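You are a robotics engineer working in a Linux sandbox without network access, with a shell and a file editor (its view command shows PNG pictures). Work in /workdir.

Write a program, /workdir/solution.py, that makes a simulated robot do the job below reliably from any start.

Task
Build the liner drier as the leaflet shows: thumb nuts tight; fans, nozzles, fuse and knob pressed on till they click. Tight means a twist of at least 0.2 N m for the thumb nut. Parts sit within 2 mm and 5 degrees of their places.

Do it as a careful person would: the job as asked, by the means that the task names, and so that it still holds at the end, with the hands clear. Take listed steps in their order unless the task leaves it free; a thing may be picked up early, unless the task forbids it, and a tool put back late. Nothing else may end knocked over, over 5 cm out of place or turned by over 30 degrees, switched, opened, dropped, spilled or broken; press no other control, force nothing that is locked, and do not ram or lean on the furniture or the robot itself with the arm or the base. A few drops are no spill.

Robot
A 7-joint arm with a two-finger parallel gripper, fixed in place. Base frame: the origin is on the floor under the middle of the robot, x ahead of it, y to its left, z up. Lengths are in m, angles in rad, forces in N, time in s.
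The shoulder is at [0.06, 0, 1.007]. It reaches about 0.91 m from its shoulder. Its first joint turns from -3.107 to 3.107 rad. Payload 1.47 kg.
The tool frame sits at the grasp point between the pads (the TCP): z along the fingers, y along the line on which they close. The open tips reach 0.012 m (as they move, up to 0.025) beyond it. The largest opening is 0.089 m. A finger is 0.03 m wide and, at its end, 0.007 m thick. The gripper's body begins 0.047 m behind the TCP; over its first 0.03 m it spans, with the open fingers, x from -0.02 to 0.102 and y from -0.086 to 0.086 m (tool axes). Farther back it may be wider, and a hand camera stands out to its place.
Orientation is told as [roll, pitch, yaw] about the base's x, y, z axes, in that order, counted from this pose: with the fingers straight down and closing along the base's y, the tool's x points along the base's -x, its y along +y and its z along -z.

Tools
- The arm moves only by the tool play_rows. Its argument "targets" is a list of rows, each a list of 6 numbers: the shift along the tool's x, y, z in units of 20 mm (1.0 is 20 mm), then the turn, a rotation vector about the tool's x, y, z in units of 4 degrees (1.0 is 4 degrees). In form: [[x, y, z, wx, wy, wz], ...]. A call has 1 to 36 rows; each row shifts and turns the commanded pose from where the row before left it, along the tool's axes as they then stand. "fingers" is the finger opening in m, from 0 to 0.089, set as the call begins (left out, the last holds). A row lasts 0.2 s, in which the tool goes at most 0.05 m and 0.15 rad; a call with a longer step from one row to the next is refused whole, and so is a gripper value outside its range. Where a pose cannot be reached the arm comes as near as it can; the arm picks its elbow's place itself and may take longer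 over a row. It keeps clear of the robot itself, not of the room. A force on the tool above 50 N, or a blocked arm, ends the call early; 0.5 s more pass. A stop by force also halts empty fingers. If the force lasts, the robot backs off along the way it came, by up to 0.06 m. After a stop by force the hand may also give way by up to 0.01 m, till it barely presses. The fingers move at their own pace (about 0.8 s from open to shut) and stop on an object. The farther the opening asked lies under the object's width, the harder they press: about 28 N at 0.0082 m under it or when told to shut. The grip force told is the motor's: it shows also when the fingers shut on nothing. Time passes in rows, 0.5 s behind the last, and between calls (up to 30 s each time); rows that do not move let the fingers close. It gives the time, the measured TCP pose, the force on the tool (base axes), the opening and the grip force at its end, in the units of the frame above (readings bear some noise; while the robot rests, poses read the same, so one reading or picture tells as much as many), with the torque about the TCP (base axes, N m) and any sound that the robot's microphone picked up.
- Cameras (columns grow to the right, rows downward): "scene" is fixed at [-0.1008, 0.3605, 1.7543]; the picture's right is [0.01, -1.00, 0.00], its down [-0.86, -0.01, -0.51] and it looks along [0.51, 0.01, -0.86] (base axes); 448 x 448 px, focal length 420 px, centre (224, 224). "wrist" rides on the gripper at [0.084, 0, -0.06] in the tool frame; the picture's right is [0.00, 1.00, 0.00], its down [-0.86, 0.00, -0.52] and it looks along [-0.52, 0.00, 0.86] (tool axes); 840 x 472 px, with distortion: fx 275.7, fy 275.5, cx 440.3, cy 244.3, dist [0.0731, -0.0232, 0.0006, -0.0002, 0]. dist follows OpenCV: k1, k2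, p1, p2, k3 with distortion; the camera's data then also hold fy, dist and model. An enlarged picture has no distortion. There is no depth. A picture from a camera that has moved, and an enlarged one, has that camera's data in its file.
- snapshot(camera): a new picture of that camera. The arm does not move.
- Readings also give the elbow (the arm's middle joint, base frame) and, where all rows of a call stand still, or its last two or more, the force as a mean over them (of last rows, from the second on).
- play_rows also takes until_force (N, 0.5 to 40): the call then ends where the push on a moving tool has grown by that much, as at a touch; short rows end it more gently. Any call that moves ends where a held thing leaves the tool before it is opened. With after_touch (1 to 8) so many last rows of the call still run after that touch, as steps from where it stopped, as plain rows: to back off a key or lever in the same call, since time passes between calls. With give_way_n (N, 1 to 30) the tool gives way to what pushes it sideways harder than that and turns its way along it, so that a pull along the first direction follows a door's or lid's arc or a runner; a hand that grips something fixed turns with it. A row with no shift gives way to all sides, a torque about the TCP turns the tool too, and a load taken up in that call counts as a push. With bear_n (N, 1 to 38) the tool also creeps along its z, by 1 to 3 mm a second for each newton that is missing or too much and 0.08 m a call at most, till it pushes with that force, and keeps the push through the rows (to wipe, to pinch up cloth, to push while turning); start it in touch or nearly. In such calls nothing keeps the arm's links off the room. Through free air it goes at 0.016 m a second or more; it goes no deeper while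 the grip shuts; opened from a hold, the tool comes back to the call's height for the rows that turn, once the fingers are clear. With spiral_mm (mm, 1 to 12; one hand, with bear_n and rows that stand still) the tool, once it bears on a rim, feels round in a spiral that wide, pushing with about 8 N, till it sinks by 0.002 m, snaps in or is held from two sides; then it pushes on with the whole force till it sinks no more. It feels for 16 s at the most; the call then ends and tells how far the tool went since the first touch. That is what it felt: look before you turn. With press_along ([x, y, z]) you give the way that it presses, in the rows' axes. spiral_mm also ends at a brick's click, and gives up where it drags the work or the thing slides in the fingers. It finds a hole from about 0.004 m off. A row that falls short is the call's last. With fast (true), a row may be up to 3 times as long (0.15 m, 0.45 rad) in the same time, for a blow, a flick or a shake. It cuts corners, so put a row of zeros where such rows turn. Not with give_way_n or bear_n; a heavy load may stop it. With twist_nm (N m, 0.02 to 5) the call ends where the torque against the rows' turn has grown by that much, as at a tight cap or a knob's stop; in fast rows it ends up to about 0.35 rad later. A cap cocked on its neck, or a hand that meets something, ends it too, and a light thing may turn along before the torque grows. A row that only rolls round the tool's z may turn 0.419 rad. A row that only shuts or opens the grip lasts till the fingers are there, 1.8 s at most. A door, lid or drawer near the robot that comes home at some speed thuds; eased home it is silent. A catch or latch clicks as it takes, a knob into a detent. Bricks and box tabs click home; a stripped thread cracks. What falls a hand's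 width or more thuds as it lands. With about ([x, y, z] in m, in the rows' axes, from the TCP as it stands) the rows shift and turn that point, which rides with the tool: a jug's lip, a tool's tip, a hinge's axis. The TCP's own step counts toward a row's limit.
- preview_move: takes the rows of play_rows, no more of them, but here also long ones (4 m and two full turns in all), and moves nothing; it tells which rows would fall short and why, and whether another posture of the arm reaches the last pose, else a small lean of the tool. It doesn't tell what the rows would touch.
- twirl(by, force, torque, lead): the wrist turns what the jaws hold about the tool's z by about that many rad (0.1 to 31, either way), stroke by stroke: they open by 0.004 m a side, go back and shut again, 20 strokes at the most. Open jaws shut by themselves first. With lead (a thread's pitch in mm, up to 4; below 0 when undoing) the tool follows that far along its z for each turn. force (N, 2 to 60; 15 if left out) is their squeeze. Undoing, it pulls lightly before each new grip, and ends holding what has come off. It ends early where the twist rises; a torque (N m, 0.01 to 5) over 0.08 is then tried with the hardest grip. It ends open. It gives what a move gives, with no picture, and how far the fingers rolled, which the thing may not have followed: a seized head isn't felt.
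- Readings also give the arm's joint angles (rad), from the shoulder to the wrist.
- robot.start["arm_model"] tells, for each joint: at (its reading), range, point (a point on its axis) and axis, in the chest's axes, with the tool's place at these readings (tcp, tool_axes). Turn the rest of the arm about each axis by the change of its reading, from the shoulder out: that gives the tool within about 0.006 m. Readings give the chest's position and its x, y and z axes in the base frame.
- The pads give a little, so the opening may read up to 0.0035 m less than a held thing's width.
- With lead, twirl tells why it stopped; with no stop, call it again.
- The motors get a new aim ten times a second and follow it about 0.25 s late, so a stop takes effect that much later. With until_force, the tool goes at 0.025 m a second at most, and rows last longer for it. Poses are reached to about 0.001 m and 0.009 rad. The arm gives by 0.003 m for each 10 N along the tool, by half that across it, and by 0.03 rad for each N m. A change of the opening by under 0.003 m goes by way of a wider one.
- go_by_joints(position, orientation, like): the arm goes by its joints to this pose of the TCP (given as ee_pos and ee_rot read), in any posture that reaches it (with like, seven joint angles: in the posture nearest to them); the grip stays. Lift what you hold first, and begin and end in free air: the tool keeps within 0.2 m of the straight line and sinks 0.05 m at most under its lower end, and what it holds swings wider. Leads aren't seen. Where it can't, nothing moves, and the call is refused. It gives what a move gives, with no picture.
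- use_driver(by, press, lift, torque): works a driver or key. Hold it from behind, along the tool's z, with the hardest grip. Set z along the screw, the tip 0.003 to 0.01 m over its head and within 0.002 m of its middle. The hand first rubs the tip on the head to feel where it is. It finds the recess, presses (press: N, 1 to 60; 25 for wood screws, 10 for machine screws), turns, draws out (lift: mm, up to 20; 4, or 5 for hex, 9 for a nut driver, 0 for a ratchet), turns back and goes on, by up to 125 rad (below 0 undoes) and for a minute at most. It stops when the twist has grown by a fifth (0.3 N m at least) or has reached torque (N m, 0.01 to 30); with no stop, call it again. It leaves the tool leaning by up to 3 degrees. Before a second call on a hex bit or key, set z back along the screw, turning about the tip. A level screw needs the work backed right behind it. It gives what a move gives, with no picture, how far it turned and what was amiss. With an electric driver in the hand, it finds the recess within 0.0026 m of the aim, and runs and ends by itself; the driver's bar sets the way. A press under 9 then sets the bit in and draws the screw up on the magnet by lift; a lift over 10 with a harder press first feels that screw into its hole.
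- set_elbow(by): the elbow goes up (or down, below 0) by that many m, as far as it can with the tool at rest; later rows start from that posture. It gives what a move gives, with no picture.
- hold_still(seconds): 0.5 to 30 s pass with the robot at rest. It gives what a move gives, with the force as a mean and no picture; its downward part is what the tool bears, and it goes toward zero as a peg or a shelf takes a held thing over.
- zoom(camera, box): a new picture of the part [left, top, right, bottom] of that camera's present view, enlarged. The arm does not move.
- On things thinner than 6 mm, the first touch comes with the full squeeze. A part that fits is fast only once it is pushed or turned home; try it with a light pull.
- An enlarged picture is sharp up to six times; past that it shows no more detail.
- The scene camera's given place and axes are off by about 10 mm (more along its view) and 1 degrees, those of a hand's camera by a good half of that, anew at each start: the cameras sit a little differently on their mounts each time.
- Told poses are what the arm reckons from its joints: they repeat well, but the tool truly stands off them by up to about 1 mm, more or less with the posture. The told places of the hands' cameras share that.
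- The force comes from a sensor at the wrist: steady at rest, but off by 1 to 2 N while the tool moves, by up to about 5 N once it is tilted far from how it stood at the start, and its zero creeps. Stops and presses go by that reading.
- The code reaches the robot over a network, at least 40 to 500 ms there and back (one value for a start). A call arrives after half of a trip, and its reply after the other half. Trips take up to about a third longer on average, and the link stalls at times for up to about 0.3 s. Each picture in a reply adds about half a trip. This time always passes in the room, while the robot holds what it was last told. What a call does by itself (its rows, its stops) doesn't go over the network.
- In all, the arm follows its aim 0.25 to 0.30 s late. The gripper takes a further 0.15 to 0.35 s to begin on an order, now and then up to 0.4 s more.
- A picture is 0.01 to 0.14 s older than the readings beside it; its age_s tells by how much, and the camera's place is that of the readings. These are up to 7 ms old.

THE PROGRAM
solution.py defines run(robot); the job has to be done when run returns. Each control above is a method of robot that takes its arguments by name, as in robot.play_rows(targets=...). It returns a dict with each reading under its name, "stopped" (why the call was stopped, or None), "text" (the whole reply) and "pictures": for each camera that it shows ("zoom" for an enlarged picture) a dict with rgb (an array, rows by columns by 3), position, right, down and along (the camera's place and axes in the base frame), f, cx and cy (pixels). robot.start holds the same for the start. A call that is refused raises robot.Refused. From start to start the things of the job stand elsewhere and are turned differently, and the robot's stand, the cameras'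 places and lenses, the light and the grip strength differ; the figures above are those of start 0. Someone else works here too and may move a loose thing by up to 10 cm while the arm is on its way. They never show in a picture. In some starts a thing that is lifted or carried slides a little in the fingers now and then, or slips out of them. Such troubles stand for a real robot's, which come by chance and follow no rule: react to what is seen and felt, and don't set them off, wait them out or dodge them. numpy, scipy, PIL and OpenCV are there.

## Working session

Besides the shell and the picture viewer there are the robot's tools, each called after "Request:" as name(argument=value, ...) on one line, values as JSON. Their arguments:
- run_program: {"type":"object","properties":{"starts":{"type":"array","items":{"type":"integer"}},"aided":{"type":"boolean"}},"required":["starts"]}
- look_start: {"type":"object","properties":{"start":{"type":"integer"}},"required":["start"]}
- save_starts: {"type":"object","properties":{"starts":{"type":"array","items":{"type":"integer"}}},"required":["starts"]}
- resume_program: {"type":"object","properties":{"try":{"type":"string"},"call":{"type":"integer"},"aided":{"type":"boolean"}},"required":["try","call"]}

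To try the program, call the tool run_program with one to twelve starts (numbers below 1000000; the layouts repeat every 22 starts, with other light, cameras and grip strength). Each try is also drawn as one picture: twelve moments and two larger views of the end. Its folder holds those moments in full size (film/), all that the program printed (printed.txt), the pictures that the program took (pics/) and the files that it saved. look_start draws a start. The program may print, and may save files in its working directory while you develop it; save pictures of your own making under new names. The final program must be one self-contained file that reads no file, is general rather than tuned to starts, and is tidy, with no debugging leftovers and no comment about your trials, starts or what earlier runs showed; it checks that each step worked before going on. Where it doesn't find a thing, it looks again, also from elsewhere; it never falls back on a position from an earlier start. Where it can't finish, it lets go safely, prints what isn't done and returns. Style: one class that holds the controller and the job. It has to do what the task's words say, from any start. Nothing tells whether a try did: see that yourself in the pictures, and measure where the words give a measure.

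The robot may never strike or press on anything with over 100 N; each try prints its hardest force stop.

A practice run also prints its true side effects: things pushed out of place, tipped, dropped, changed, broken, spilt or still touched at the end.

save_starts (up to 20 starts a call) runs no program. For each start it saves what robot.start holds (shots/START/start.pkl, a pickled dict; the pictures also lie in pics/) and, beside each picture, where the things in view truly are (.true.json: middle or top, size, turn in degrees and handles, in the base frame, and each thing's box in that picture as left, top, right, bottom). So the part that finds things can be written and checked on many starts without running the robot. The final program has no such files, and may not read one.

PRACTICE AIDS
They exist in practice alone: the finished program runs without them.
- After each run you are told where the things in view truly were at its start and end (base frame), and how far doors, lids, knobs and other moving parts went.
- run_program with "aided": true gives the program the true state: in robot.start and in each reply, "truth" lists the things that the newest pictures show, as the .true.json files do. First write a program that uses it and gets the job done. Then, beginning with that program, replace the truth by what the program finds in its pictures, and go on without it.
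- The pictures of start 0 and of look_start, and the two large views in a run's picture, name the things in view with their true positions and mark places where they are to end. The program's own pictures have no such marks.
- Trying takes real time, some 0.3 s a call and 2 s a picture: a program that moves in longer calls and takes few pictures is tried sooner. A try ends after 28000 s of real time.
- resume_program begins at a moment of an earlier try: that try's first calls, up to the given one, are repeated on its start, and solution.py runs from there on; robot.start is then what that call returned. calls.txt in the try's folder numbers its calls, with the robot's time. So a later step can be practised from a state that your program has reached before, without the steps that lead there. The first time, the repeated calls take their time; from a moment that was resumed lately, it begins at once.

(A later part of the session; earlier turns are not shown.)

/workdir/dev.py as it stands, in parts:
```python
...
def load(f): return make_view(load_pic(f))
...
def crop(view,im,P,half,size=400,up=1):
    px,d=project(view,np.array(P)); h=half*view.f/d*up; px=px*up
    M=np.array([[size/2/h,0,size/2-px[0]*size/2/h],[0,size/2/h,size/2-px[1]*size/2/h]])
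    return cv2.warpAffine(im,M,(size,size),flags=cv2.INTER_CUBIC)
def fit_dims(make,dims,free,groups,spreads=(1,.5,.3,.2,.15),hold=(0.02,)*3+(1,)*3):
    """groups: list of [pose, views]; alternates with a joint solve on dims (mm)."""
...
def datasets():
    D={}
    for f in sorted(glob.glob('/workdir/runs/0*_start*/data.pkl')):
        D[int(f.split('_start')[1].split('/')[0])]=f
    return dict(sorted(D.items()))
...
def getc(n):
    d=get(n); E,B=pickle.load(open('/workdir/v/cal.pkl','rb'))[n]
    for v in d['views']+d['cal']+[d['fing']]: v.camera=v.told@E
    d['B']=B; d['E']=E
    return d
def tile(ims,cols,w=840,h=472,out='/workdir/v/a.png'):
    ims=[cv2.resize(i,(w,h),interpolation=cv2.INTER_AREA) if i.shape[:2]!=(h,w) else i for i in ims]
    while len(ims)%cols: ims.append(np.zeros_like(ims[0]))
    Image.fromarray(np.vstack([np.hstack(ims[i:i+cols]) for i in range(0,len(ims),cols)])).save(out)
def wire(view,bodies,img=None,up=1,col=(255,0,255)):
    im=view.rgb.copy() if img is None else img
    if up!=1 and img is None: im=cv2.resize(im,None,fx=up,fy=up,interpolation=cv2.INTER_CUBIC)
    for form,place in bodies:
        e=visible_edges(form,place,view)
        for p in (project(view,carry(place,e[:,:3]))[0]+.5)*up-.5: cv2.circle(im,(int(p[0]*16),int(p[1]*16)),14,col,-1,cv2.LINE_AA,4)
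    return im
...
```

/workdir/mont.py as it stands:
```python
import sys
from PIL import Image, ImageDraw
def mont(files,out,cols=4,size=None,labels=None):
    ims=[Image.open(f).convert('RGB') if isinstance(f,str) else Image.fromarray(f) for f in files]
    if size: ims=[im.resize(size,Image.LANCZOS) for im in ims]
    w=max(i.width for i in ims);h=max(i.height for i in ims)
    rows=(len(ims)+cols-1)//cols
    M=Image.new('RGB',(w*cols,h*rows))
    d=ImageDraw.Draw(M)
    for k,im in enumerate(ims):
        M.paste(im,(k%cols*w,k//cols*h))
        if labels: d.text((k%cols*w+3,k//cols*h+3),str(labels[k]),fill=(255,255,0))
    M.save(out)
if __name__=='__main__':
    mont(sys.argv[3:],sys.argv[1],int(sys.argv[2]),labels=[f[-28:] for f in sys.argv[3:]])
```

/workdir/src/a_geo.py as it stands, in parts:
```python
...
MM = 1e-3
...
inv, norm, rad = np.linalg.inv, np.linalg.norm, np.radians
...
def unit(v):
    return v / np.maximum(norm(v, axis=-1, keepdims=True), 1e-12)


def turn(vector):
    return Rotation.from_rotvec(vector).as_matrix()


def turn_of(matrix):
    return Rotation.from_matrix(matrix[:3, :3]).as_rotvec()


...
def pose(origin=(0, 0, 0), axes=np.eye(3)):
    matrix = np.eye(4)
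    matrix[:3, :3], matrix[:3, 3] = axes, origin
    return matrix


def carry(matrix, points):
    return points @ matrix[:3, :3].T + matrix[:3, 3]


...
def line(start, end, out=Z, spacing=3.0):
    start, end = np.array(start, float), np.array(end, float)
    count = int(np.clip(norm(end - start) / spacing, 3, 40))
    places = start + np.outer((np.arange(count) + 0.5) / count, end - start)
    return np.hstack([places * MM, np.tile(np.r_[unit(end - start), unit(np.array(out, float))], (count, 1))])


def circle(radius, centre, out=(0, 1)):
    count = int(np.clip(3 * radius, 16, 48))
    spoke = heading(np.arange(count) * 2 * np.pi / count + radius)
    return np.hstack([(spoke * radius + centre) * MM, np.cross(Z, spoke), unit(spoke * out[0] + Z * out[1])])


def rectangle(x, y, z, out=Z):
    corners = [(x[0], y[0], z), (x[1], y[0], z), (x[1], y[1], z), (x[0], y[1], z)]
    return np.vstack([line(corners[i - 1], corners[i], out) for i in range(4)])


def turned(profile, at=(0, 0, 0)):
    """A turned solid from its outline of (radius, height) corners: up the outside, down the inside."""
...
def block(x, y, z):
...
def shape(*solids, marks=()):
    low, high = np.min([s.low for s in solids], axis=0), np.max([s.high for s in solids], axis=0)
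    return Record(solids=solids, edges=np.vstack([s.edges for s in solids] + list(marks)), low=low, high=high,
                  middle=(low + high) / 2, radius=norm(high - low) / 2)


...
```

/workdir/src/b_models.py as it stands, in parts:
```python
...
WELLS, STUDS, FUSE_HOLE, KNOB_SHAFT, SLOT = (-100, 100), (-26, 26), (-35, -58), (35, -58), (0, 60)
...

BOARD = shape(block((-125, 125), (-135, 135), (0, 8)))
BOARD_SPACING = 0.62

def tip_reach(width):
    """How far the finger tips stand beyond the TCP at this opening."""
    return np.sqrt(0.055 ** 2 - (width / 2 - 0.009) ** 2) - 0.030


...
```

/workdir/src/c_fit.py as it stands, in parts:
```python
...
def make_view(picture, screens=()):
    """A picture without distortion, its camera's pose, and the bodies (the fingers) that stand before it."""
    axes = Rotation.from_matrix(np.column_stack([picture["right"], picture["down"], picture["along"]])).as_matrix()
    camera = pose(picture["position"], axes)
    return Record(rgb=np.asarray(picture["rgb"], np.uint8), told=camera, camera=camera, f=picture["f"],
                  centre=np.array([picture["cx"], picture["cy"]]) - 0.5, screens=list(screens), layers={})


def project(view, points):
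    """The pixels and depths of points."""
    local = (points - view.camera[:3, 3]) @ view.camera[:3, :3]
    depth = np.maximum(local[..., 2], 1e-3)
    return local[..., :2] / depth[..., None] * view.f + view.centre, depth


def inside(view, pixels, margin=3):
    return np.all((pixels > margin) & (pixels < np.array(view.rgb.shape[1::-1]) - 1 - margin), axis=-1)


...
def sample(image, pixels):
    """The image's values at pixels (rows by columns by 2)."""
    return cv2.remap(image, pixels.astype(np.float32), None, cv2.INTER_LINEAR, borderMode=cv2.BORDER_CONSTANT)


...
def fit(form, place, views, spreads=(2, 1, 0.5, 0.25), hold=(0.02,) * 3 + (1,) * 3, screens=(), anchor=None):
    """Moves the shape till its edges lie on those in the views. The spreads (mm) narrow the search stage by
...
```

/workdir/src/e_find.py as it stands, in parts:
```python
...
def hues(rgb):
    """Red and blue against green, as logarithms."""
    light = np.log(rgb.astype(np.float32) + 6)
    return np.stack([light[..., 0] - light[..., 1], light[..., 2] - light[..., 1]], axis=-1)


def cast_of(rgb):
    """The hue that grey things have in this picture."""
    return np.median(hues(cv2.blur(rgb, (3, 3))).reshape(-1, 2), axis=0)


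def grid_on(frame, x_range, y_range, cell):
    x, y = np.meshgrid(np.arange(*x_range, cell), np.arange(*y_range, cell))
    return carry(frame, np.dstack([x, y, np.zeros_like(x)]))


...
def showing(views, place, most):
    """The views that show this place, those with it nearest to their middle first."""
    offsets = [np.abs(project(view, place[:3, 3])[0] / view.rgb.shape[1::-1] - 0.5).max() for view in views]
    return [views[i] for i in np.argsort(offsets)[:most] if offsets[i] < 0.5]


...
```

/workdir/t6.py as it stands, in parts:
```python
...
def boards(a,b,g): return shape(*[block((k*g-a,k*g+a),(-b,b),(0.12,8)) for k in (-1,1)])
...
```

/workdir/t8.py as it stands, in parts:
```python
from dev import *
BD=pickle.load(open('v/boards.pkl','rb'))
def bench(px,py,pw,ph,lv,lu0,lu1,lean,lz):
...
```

View /workdir/v/a.png

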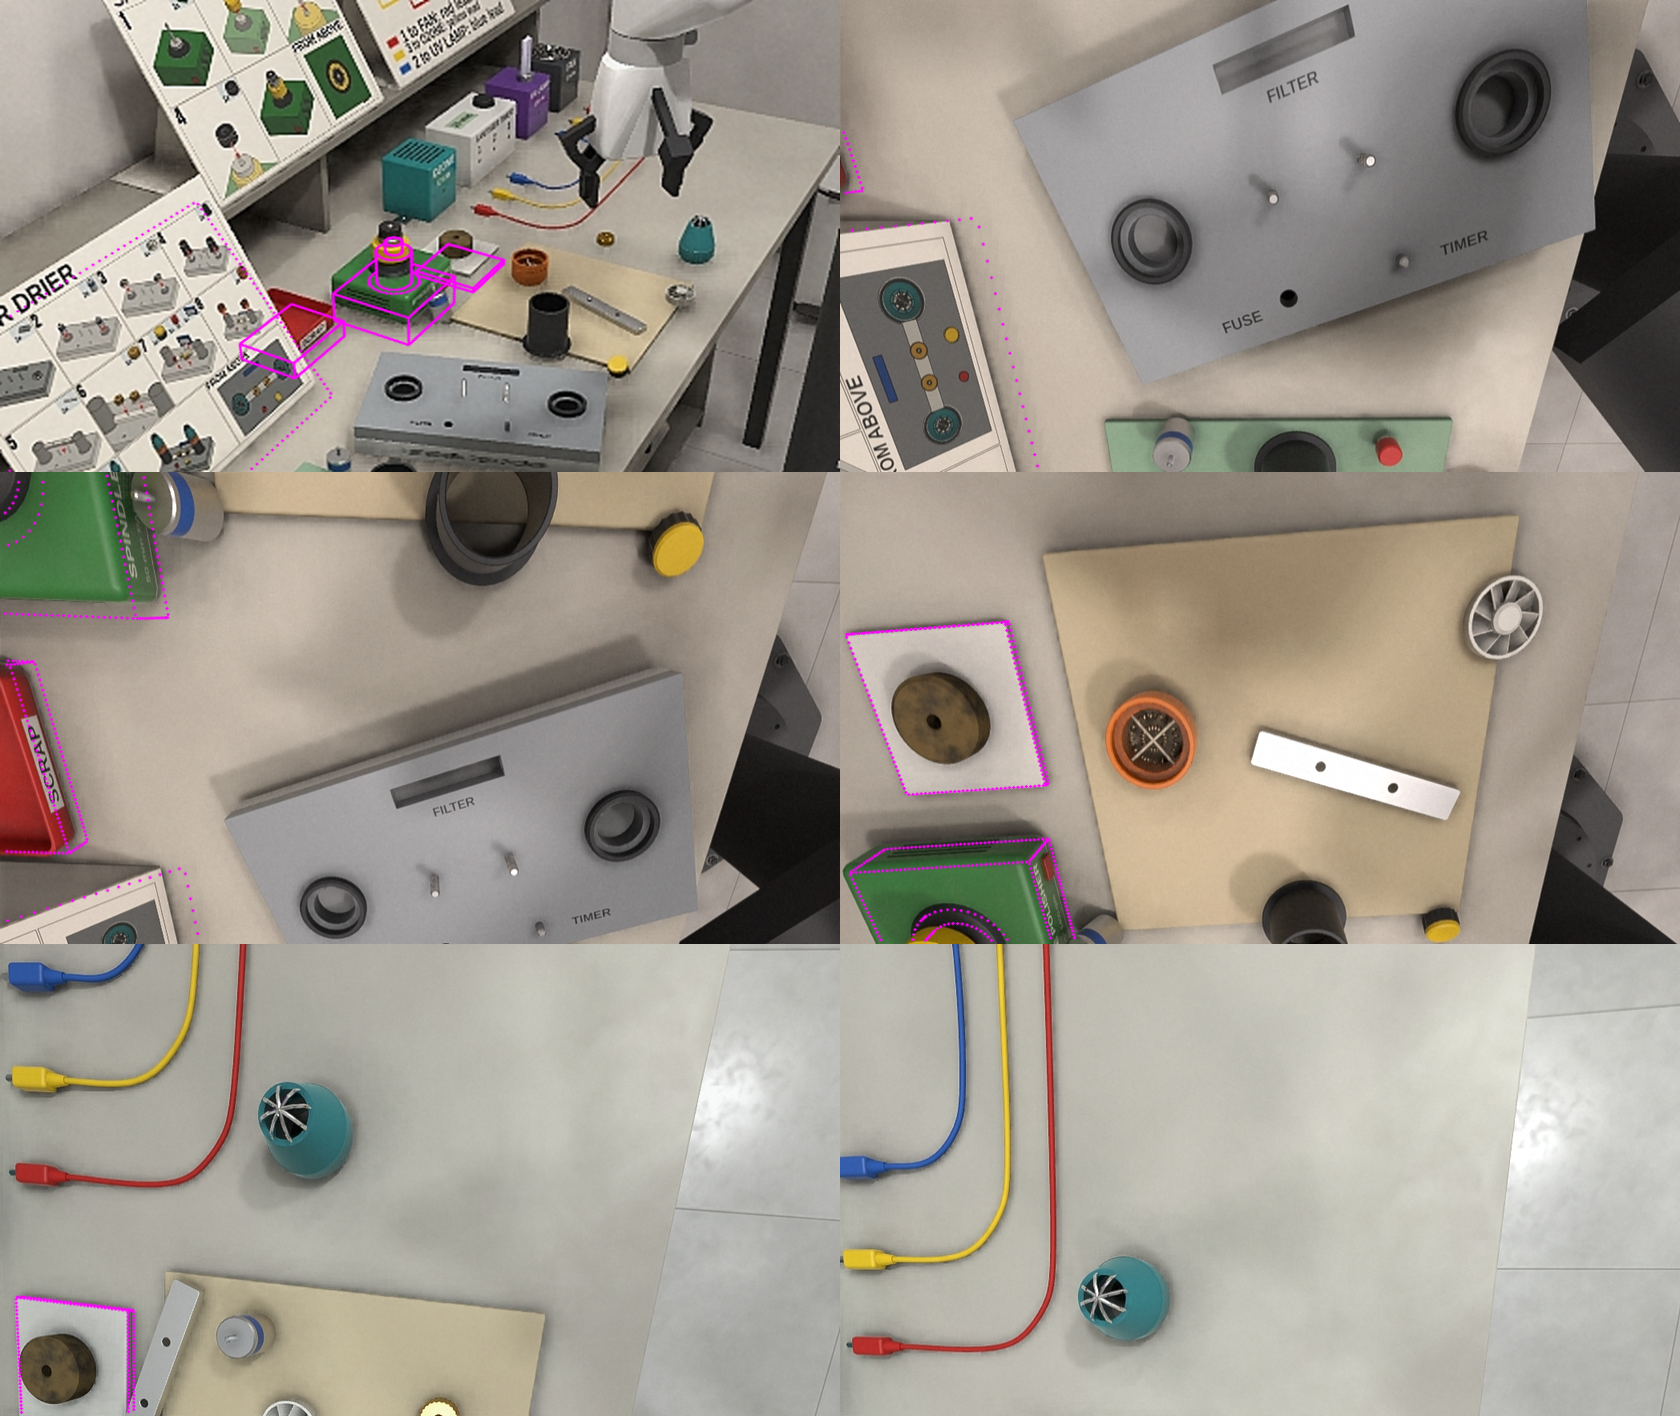

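```bash
cd /workdir && cat > t10.py <<'EOF'
from dev import *
from scipy.optimize import minimize
BD=pickle.load(open('v/boards.pkl','rb'))
T=shape(block((298,397),(165,264),(0.12,7)),marks=[line((u,-200,0),(u+290,-200,0),spacing=8) for u in (-460,-170,120,410)]+[line((-460,-200,0),(-460,180,0),spacing=6)])
FR={}; VV=[]
for n in datasets():
    d=getc(n); r=fit(T,BD[n][1]@pose([-0.305,0,0]),d['views'],(12,8,4,2,1),hold=(.02,.02,1e-5,1e-4,1e-4,1))
    FR[n]=r.pose; print(n,r.pose[:2,3],np.degrees(turn_of(r.pose))[2].round(2),round(r.share,2),'coarse err',carry(inv(r.pose),d['bench'][:3,3])[:2].round(3),np.degrees(turn_of(inv(r.pose)@d['bench']))[2].round(1))
    for v in d['views']+d['cal']:
        v.layers={}; v.camera=inv(r.pose)@v.camera; v.n=n; VV.append(v)
pickle.dump(FR,open('v/frames.pkl','wb'))
# leaflet plane
def cost(x):
    fr=pose([0,x[0]/1000,0],turn(X*(np.pi/2-rad(x[1]))))
    g=grid_on(fr,(-0.45,-0.05),(0.01,0.2),0.002); S=[];M=[]
    for v in VV[::1]:
        px=project(v,g)[0]; m=inside(v,px,6)
        if m.mean()>0.1:
            a=cv2.GaussianBlur(np.log(sample(v.rgb,px)[...,1].astype(np.float32)+20),(0,0),1.2); a-=cv2.GaussianBlur(a,(0,0),5); m=cv2.erode(m.astype(np.uint8),np.ones((15,15)))>0; S.append(a*m); M.append(m)
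    S=np.array(S); c=np.sum(M,0); return -((S.sum(0)**2-(S**2).sum(0))/np.maximum(c,1)).sum()/(S**2).sum()
best=min(((cost((a,b)),a,b) for a in range(195,225,5) for b in range(15,60,5)))
s=minimize(cost,best[1:],method='Nelder-Mead',options=dict(xatol=.2,fatol=1e-3,maxfev=40)); print(best,s.x,s.fun)
# hull
u,v_,z=np.meshgrid(np.arange(-0.03,0.8,0.003),np.arange(0.06,0.44,0.003),np.arange(0.002,0.2,0.003),indexing='ij')
P=np.stack([u,v_,z],-1).reshape(-1,3).astype(np.float32); votes=np.zeros(len(P),np.int8)
for v in VV:
    if v.n!=getattr(cost,'n',None):
        cost.n=v.n; vs=[w for w in VV if w.n==v.n][:9]; cast=np.median([cast_of(w.rgb) for w in vs],0)
    b=cv2.blur(v.rgb,(3,3)); t=hues(b)-cast; L=b.mean(2); ref=np.percentile(L,70)
    free=((norm(t,axis=-1)<0.08)|(norm(t-[0.05,-0.14],axis=-1)<0.08))&(L>0.6*ref)
    free=cv2.erode(free.astype(np.uint8),np.ones((3,3)))
    px,dp=project(v,P); ok=inside(v,px)&(dp>0.02); i=np.rint(px[ok]).astype(int)
    votes[ok]+=free[i[:,1],i[:,0]].astype(np.int8); k=votes<3; P=P[k]; votes=votes[k]
H=np.zeros((127,277)); np.maximum.at(H,(np.rint((P[:,1]-.06)/.003).astype(int),np.rint((P[:,0]+.03)/.003).astype(int)),P[:,2])
im=cv2.applyColorMap((H[::-1]/0.2*255).astype(np.uint8),cv2.COLORMAP_TURBO)[...,::-1]; im=cv2.resize(im,None,fx=5,fy=5,interpolation=cv2.INTER_NEAREST).copy()
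for a in np.arange(0,0.8,0.1): cv2.putText(im,'|%.1f'%a,(int((a+.03)/.003*5),625),0,.5,(255,255,255))
for a in np.arange(.1,0.44,0.05): cv2.putText(im,'_%.2f'%a,(0,int(635-(a-.06)/.003*5)),0,.5,(255,255,255))
Image.fromarray(im).save('v/a.png')
for zz in np.arange(0.005,0.17,0.009):
    k=(abs(P[:,2]-zz)<.001)&(P[:,0]>.115)&(P[:,0]<.29)&(P[:,1]<.30)
    k2=(abs(P[:,2]-zz)<.001)&(P[:,0]>.29)&(P[:,0]<.42)&(P[:,1]<.27)
    print(round(zz,3),*[(P[q,:2].min(0),P[q,:2].max(0)) for q in (k,k2) if q.any()])
EOF
time python3 t10.py
```

```text
0 [0.49   0.3457] -44.99 0.72 coarse err [-0.008 -0.029] 3.0
1 [0.3473 0.3462] -44.99 0.71 coarse err [0.009 0.012] 1.0
2 [0.4168 0.2745] -44.99 0.74 coarse err [0.019 0.015] 1.0
3 [0.4187 0.3462] -44.99 0.65 coarse err [ 0.012 -0.015] -1.0
4 [0.4186 0.3462] -44.97 0.73 coarse err [-0.016 -0.002] 3.0
5 [0.4182 0.4177] -44.99 0.76 coarse err [-0.002  0.001] 1.0
6 [0.418  0.2747] -45.02 0.66 coarse err [-0.019 -0.005] -1.0
7 [0.4548 0.3823] -44.89 0.64 coarse err [0.013 0.004] -1.1
8 [0.4879 0.2051] -44.93 0.63 coarse err [0.003 0.003] -1.1
10 [0.5244 0.311 ] -44.96 0.83 coarse err [ 0.013 -0.017] -1.0
11 [0.5415 0.0479] -90.0 0.69 coarse err [-0.002 -0.041] 0.0
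15 [0.5226 0.2398] -44.8 0.62 coarse err [0.014 0.004] -1.2
16 [0.5242 0.3124] -44.97 0.78 coarse err [-0.031 -0.028] 1.0
19 [0.4178 0.3468] -44.99 0.65 coarse err [ 0.003 -0.015] -1.0
(np.float64(-0.7443035141778107), 195, 25) [194.6022  26.6552] -0.7472016528368305
0.005 (array([0.123, 0.174], dtype=float32), array([0.273, 0.297], dtype=float32)) (array([0.324, 0.195], dtype=float32), array([0.372, 0.249], dtype=float32))
0.014 (array([0.126, 0.171], dtype=float32), array([0.273, 0.297], dtype=float32)) (array([0.321, 0.189], dtype=float32), array([0.372, 0.246], dtype=float32))
0.023 (array([0.126, 0.168], dtype=float32), array([0.273, 0.297], dtype=float32)) (array([0.321, 0.186], dtype=float32), array([0.372, 0.243], dtype=float32))
0.032 (array([0.129, 0.162], dtype=float32), array([0.276, 0.297], dtype=float32)) (array([0.324, 0.183], dtype=float32), array([0.372, 0.237], dtype=float32))
0.041 (array([0.132, 0.159], dtype=float32), array([0.288, 0.297], dtype=float32)) (array([0.327, 0.183], dtype=float32), array([0.357, 0.231], dtype=float32))
0.05 (array([0.132, 0.156], dtype=float32), array([0.288, 0.297], dtype=float32)) (array([0.33 , 0.189], dtype=float32), array([0.357, 0.222], dtype=float32))
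0.059 (array([0.132, 0.153], dtype=float32), array([0.288, 0.297], dtype=float32)) (array([0.339, 0.186], dtype=float32), array([0.387, 0.267], dtype=float32))
0.068 (array([0.129, 0.147], dtype=float32), array([0.288, 0.297], dtype=float32)) (array([0.309, 0.174], dtype=float32), array([0.417, 0.267], dtype=float32))
0.077 (array([0.126, 0.144], dtype=float32), array([0.288, 0.297], dtype=float32)) (array([0.291, 0.171], dtype=float32), array([0.417, 0.267], dtype=float32))
0.086 (array([0.126, 0.141], dtype=float32), array([0.288, 0.297], dtype=float32)) (array([0.291, 0.174], dtype=float32), array([0.417, 0.267], dtype=float32))
0.095 (array([0.117, 0.138], dtype=float32), array([0.288, 0.297], dtype=float32)) (array([0.291, 0.231], dtype=float32), array([0.417, 0.267], dtype=float32))
0.104 (array([0.117, 0.132], dtype=float32), array([0.288, 0.297], dtype=float32)) (array([0.291, 0.225], dtype=float32), array([0.417, 0.267], dtype=float32))
0.113 (array([0.117, 0.129], dtype=float32), array([0.288, 0.297], dtype=float32)) (array([0.291, 0.171], dtype=float32), array([0.417, 0.267], dtype=float32))
0.122 (array([0.117, 0.126], dtype=float32), array([0.288, 0.297], dtype=float32)) (array([0.291, 0.159], dtype=float32), array([0.417, 0.267], dtype=float32))
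0.131 (array([0.117, 0.123], dtype=float32), array([0.288, 0.297], dtype=float32)) (array([0.291, 0.153], dtype=float32), array([0.417, 0.267], dtype=float32))
0.14 (array([0.117, 0.117], dtype=float32), array([0.288, 0.297], dtype=float32)) (array([0.291, 0.144], dtype=float32), array([0.417, 0.267], dtype=float32))
0.149 (array([0.117, 0.111], dtype=float32), array([0.288, 0.297], dtype=float32)) (array([0.291, 0.138], dtype=float32), array([0.417, 0.267], dtype=float32))
0.158 (array([0.117, 0.108], dtype=float32), array([0.288, 0.297], dtype=float32)) (array([0.291, 0.135], dtype=float32), array([0.417, 0.267], dtype=float32))
0.167 (array([0.117, 0.105], dtype=float32), array([0.288, 0.297], dtype=float32)) (array([0.291, 0.126], dtype=float32), array([0.417, 0.267], dtype=float32))
real	0m42.792s
user	1m0.031s
sys	0m1.758s
```

View /workdir/v/a.png

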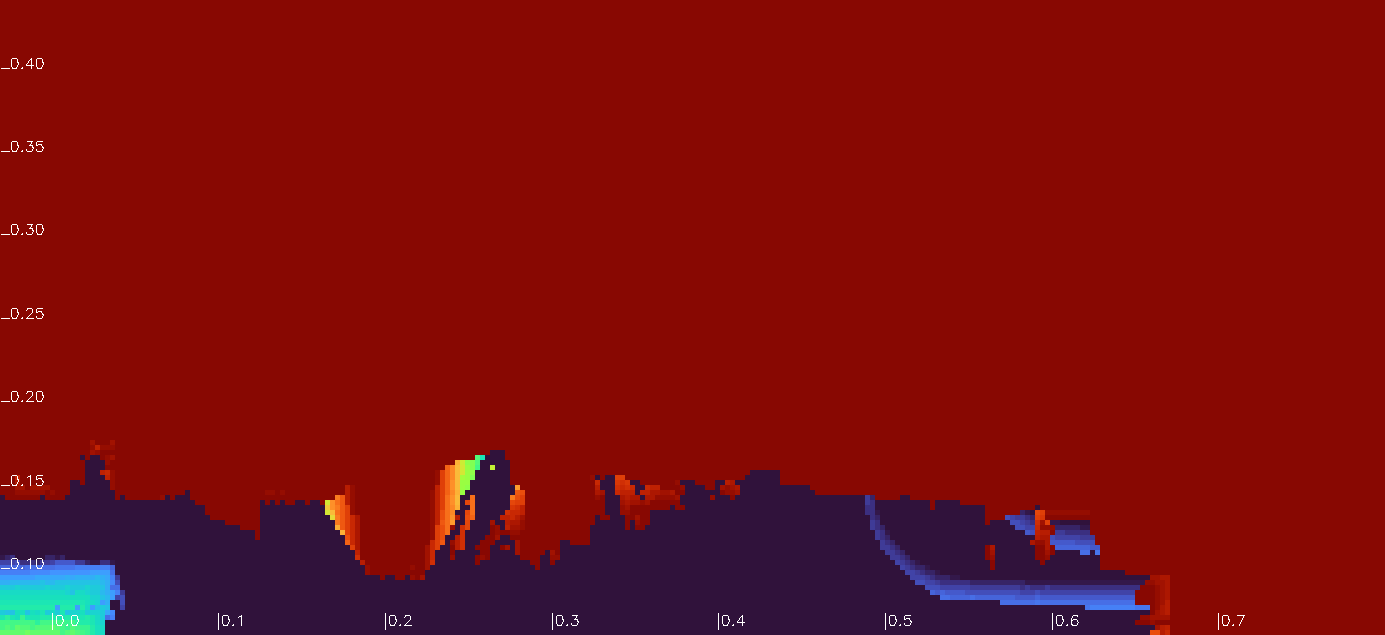

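```bash
cd /workdir && cat > t11.py <<'EOF'
from dev import *
FR=pickle.load(open('v/frames.pkl','rb'))
def pol(a,b,h,r0,h0,r1,h1,h2,r2,H):
    return shape(block((-a,a),(-b,b),(0.12,h)),turned([(0,h),(r0,h),(r0,h0),(r1-5,h0),(r1-5,h1),(r1,h1),(r1,h2),(r2,h2),(r2,H),(0,H)]))
P=dict(a=60,b=60,h=45,r0=35,h0=52,r1=25,h1=80,h2=100,r2=14,H=125)
G=[];ns=list(datasets())
for n in ns:
    d=getc(n); p=FR[n]@pose([0.199 if n!=2 else 0.19,0.241,0])
    G.append([p,[v for v in d['views']+d['cal'] if inside(v,project(v,carry(p,np.array([0,-.04,.03])))[0])]])
    for v in G[-1][1]: v.n=n
P=fit_dims(pol,P,list(P),G,spreads=(5,4,3,2,1.5),hold=(.01,.01,1e-5,1e-4,1e-4,.1))
for n,g in zip(ns,G):
    r=inv(FR[n])@g[0]; print(n,len(g[1]),(r[:2,3]*1000).round(1),np.degrees(turn_of(r))[2].round(1))
C=[(np.abs(project(v,carry(g[0],np.array([0,0,.08])))[0]/[840,472]-.5).max(),i,j) for i,g in enumerate(G) for j,v in enumerate(g[1])]
ims=[]
for c,i,j in sorted(C)[:8]:
    v=G[i][1][j]; ims.append(crop(v,wire(v,[(pol(**P),G[i][0])],up=2),carry(G[i][0],np.array([0,0,.06])),.1,400,2))
tile(ims,4,400,400)
EOF
time python3 t11.py
```

```text
{'a': (63.81, 0.07), 'b': (60.79, 0.15), 'h': (46.67, 0.13), 'r0': (33.79, 0.12), 'h0': (50.4, 0.21), 'r1': (25.51, 0.17), 'h1': (88.81, 0.41), 'h2': (100.95, 0.38), 'r2': (16.22, 0.27), 'H': (125.81, 0.82)}
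0 4 [199.5 240.8] -0.8
1 3 [200.8 240. ] -0.9
2 3 [199.3 240. ] 0.1
3 3 [200.4 240.1] -1.1
4 4 [199.6 240. ] -0.2
5 3 [200.2 240.1] -0.0
6 4 [199.  240.2] 0.1
7 4 [199.9 239.5] -1.2
8 3 [200.6 239.8] -1.0
10 3 [198.8 240.1] 0.6
11 3 [200.2 241.3] -0.2
15 3 [200.4 239.3] -1.2
16 4 [200.6 240.8] -1.1
19 3 [200.5 241. ] -0.4
real	0m6.667s
user	0m12.534s
sys	0m0.303s
```

View /workdir/v/a.png

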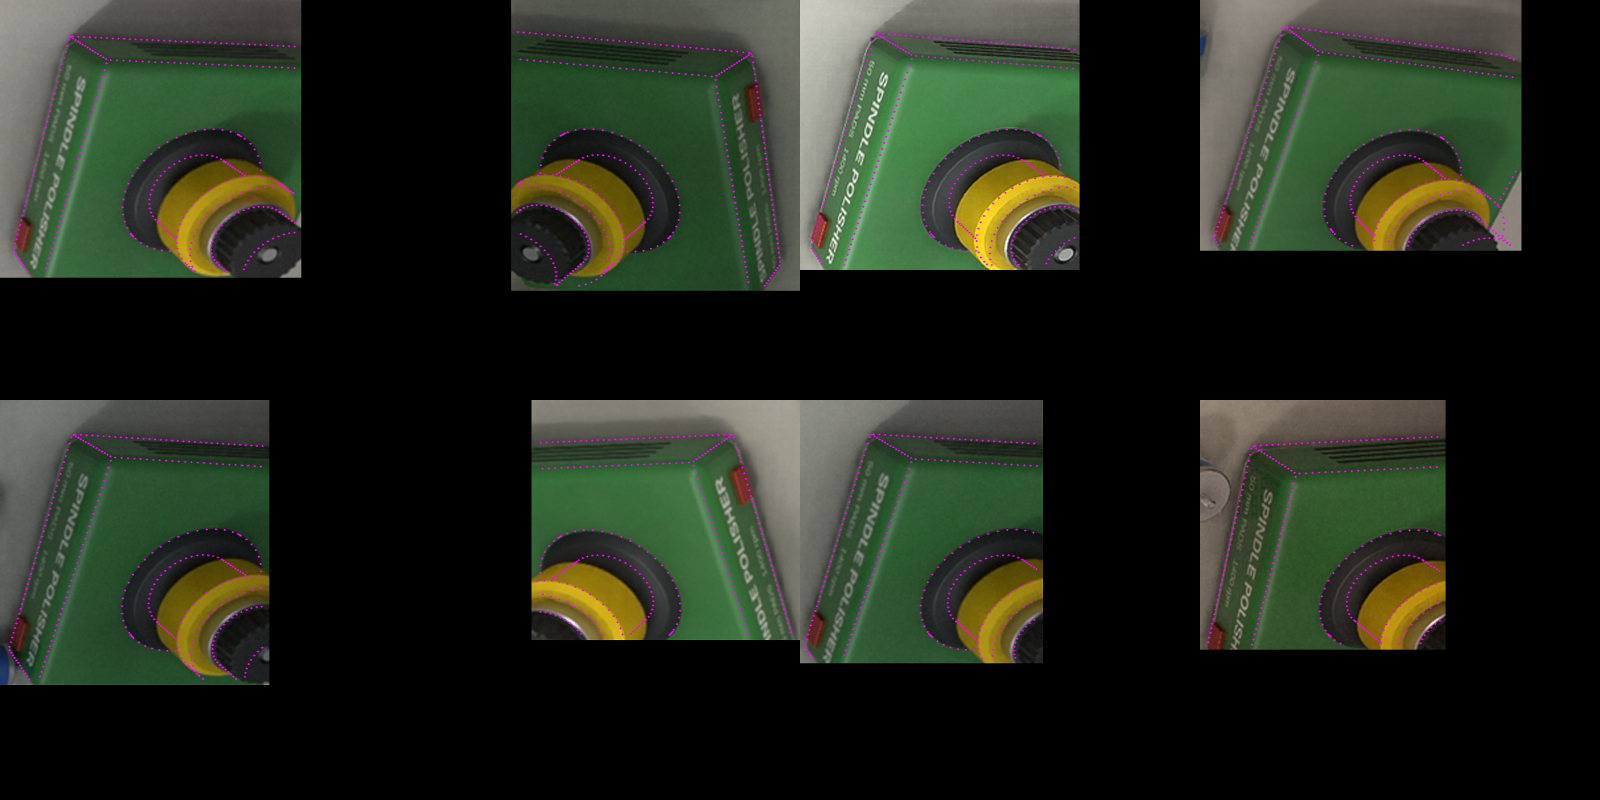

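```bash
cd /workdir && cat > t12.py <<'EOF'
from dev import *
FR=pickle.load(open('v/frames.pkl','rb'))
def leaf(v0,z0,lean,u0,u1):
    L=150; dv,dz=L*np.sin(rad(lean)),L*np.cos(rad(lean))
    return shape(block((0,1),(0,1),(-30,-29)),marks=[line((u0,v0,z0),(-240,v0,z0),spacing=5),line((-240,v0,z0),(u1,v0,z0),spacing=5),line((u1,v0,z0),(u1,v0+dv,z0+dz)),line((u0,v0,z0),(u0,v0+dv,z0+dz))])
import io,contextlib
for n in datasets():
    d=getc(n)
    D=dict(v0=200,z0=4,lean=27,u0=-455,u1=-35)
    with contextlib.redirect_stdout(io.StringIO()):
        D=fit_dims(leaf,D,list(D),[[FR[n],d['views']+d['cal']]],spreads=(10,10,8,8,6,6,4,4,2,1),hold=(1e-6,)*6)
    print(n,{k:round(float(x),1) for k,x in D.items()})
ims=[]
for n in (0,2,19,11):
    d=getc(n); sc=make_view(d['start']['pictures']['scene']); ims.append(crop(sc,sc.rgb,carry(FR[n],np.array([-.05,.3,.1])),.36,420))
tile(ims,4,420,420)
EOF
time python3 t12.py
```

```text
0 {'v0': 195.4, 'z0': 4.5, 'lean': 27.9, 'u0': -455.5, 'u1': -35.7}
1 {'v0': 195.2, 'z0': 6.1, 'lean': 28.4, 'u0': -455.4, 'u1': -34.9}
2 {'v0': 210.1, 'z0': 7.0, 'lean': 30.7, 'u0': -456.6, 'u1': -36.7}
3 {'v0': 195.3, 'z0': 5.1, 'lean': 28.7, 'u0': -456.4, 'u1': -35.3}
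4 {'v0': 195.3, 'z0': 5.2, 'lean': 29.5, 'u0': -456.1, 'u1': -35.6}
5 {'v0': 195.1, 'z0': 5.9, 'lean': 29.2, 'u0': -455.7, 'u1': -35.1}
6 {'v0': 194.9, 'z0': 5.1, 'lean': 29.3, 'u0': -455.9, 'u1': -35.6}
7 {'v0': 195.2, 'z0': 5.2, 'lean': 28.8, 'u0': -456.8, 'u1': -35.8}
8 {'v0': 195.4, 'z0': 5.7, 'lean': 28.4, 'u0': -455.9, 'u1': -35.2}
10 {'v0': 197.2, 'z0': 5.5, 'lean': 29.4, 'u0': -459.7, 'u1': -40.1}
11 {'v0': 196.8, 'z0': 3.5, 'lean': 26.3, 'u0': -457.9, 'u1': -36.7}
15 {'v0': 195.4, 'z0': 3.1, 'lean': 28.1, 'u0': -454.6, 'u1': -34.7}
16 {'v0': 194.7, 'z0': 6.1, 'lean': 28.7, 'u0': -456.3, 'u1': -35.4}
19 {'v0': 195.2, 'z0': 5.9, 'lean': 29.5, 'u0': -455.8, 'u1': -35.6}
real	0m13.546s
user	0m13.422s
sys	0m0.319s
```

View /workdir/v/a.png

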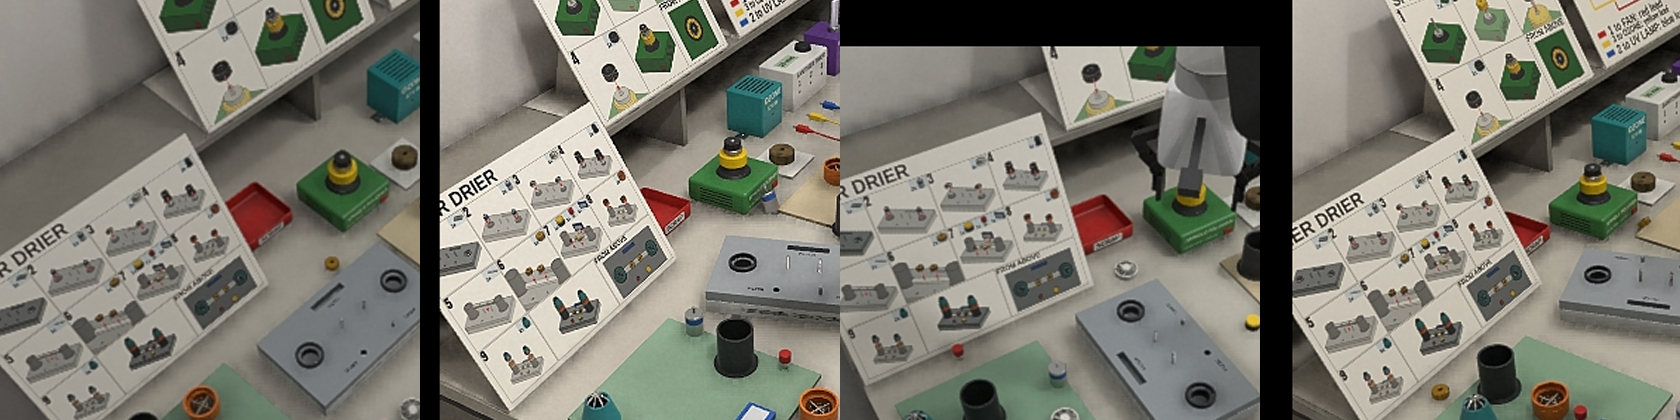

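```bash
cd /workdir
python3 - <<'EOF'
s=open('src/b_models.py').read()
a=s.index('BOARD = shape('); b=s.index('def tip_reach')
s=s[:a]+'''BOARD = shape(block((-124.5, 124.5), (-134.5, 134.5), (0.12, 8)))
BOARD_SPACING = 0.61


def kind(name, count, form, crown, hue=None, mark=0, two_sided=False):
    """One kind of part, upright on z = 0 as it is built in. Its crown is the outline that shows best from above,
    its hue (red and blue against green) that of its coloured portion, which is centred at the height mark."""
    return Record(name=name, count=count, form=form, crown=crown, hue=hue, mark=Z * mark * MM, two_sided=two_sided,
                  round=form.solids[0].profile is not None)


def rings(height, *radii):
    return np.vstack([circle(radius, Z * height) for radius in radii])


MOTOR = kind("motor", 2, shape(turned([(0, 0), (14, 0), (14, 24), (14, 34), (14, 37), (13, 38), (2, 38), (2, 49.2), (1.2, 50), (0, 50)])),
             rings(38, 13.5), (-0.6, 0.6), 29)
FAN = kind("fan", 2, shape(turned([(21, 0), (21, 11), (19, 11), (19, 0)]), turned([(0, 0), (8, 0), (8, 12.4), (6, 16), (0, 16)])),
           rings(11, 21, 19, 8))
DUCT = kind("duct", 2, shape(turned([(33, 0), (33, 3.2), (27, 3.2), (27, 66), (24.2, 66), (24.2, 0)])), rings(66, 27, 24.2), (0, 0), 33)
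BAR = kind("clamp bar", 1, shape(block((-71.4, 71.4), (-10.85, 10.85), (0, 8.65)), marks=[circle(3.5, (x, 0, 8.65)) for x in STUDS]),
           rectangle((-71.4, 71.4), (-10.85, 10.85), 8.65), two_sided=True)
NUT = kind("thumb nut", 2, shape(turned([(12.9, 0), (12.9, 12), (3.8, 12), (3.8, 0)])), rings(12, 12.9, 3.8), (0.4, -1.1), 6, two_sided=True)
KNOB = kind("knob", 1, shape(turned([(0, 0), (13, 0), (13, 12), (12.75, 12), (12.75, 15.3), (11.25, 17), (0, 17)])),
            rings(16, 12.5), (0.2, -1.3), 16)
FUSE = kind("fuse", 1, shape(turned([(0, 0), (5, 0), (5, 16), (9, 16), (9, 28.8), (7.8, 30), (0, 30)])), rings(29, 8.7), (1.2, 0), 24)
FILTER = kind("filter", 1, shape(block((-35, 35), (-6, 6), (0, 42)), marks=[line((a, y, b), (c, y, d), Y * y) for y in (-6, 6) for a, b, c, d in (
    (-31, 6, 31, 6), (-31, 36, 31, 36), (-31, 6, -31, 36), (31, 6, 31, 36))]), rectangle((-35, 35), (-6, 6), 42), (-0.6, 0.6), 21, two_sided=True)
BARREL = kind("heater barrel", 2, shape(turned([(23, 0), (23, 9), (27, 9), (27, 26), (27, 36), (23.5, 36), (23.5, 26), (19, 26), (19, 0)])),
              rings(36, 27, 23.5), (0.8, -0.7), 26)
NOZZLE = kind("nozzle", 2, shape(turned([(23, 0), (23, 9), (27, 9), (27, 24), (17, 58.8), (13.4, 58.8), (20, 24), (20, 0)])),
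              rings(58.8, 17, 13.4), (-0.9, 0.05), 30)
KINDS = MOTOR, FAN, DUCT, BAR, NUT, KNOB, FUSE, FILTER, BARREL, NOZZLE


'''+s[b:]
open('src/b_models.py','w').write(s)
EOF
cat >> dev.py <<'EOF'
TN={'fan motor':MOTOR,'fan':FAN,'air duct':DUCT,'clamp bar':BAR,'thumb nut':NUT,'timer knob':KNOB,'fuse carrier':FUSE,'air filter':FILTER,'heater barrel':BARREL,'nozzle':NOZZLE}
def truths(T): return [(TN[t['name']],t) for t in T if t['name'] in TN]
EOF
cat > t13.py <<'EOF'
from dev import *
FR=pickle.load(open('v/frames.pkl','rb'))
S={}
for n in datasets():
    d=getc(n); V=d['views']; cast=np.median([cast_of(w.rgb) for w in V],0)
    tr=truths(d['truth'])+[(FUSE,dict(centre=c,tilt=0)) for k,c in {0:(0.316,0.316,0.755),3:(0.088,0.586,0.763),4:(0.193,0.531,0.763),5:(0.086,0.717,0.755),6:(0.011,0.45,0.755),10:(0.18,0.595,0.755)}.items() if k==n]
    for k,t in tr:
        c=np.array(t['centre'])
        for v in showing(V,pose(c),2):
            px,dp=project(v,c+Z*(k.mark[2]-k.form.middle[2])*(t['tilt']<30)); r=max(k.form.high[0],0.01)*v.f/dp
            m=np.zeros(v.rgb.shape[:2],np.uint8); cv2.circle(m,tuple(px.astype(int).tolist()),int(r),1,-1)
            b=cv2.blur(v.rgb,(3,3)); h=(hues(b)-cast)[m>0]; L=b.max(2)[m>0]/np.median(b.max(2))
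            if k in (DUCT,FAN,BAR): S.setdefault(k.name,[]).append(np.r_[np.median(h,0),np.percentile(L,[20,50,80])])
            else:
                s=(norm(h,axis=1)>.45)&(unit(h)@unit(np.array(k.hue))>.8)
                if s.sum()>10: S.setdefault(k.name,[]).append(np.r_[np.median(h[s],0),np.degrees(np.arctan2(*np.median(h[s],0)[::-1])),s.mean(),np.median(L[s])])
for k,a in S.items(): print(k,len(a),*[np.percentile(a,p,axis=0).round(2) for p in (2,50,98)])
EOF
python3 t13.py
```

```text
motor 24 [ -0.49   0.29 114.75   0.01   0.4 ] [ -0.25   0.43 120.17   0.04   0.6 ] [ -0.2    0.61 144.15   0.43   0.88]
duct 56 [-0.18 -0.1   0.06  0.15  0.31] [-0.01 -0.05  0.16  0.28  0.37] [0.05 0.03 0.3  0.38 0.47]
heater barrel 54 [  0.47  -0.81 -53.96   0.33   0.61] [  0.51  -0.46 -42.56   0.56   0.77] [  0.59  -0.33 -34.6    0.8    0.98]
clamp bar 28 [-0.   -0.12  0.64  0.91  1.05] [ 0.01 -0.    0.94  1.05  1.15] [0.05 0.03 1.06 1.15 1.41]
filter 28 [ -0.39   0.47 118.89   0.21   0.85] [ -0.31   0.52 121.08   0.23   1.03] [ -0.26   0.56 124.95   0.28   1.23]
fan 54 [-0.02  0.01  0.39  0.59  0.92] [-0.01  0.01  0.59  0.81  1.13] [-0.    0.02  0.74  0.94  1.29]
nozzle 52 [ -0.85   0.05 170.97   0.25   0.44] [ -0.69   0.08 173.53   0.61   0.61] [ -0.49   0.1  175.57   0.91   0.74]
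thumb nut 56 [  0.06  -1.1  -84.11   0.16   0.58] [  0.24  -0.96 -76.65   0.97   1.06] [  0.26  -0.63 -75.16   1.     1.86]
knob 28 [ -0.02  -1.29 -91.76   0.84   1.14] [  0.14  -0.85 -81.22   0.97   1.34] [  0.15  -0.58 -78.04   1.     1.46]
fuse 12 [ 0.79 -0.03 -1.81  0.89  0.98] [0.9  0.02 1.2  0.94 1.17] [1.1  0.04 2.66 0.97 1.34]
```

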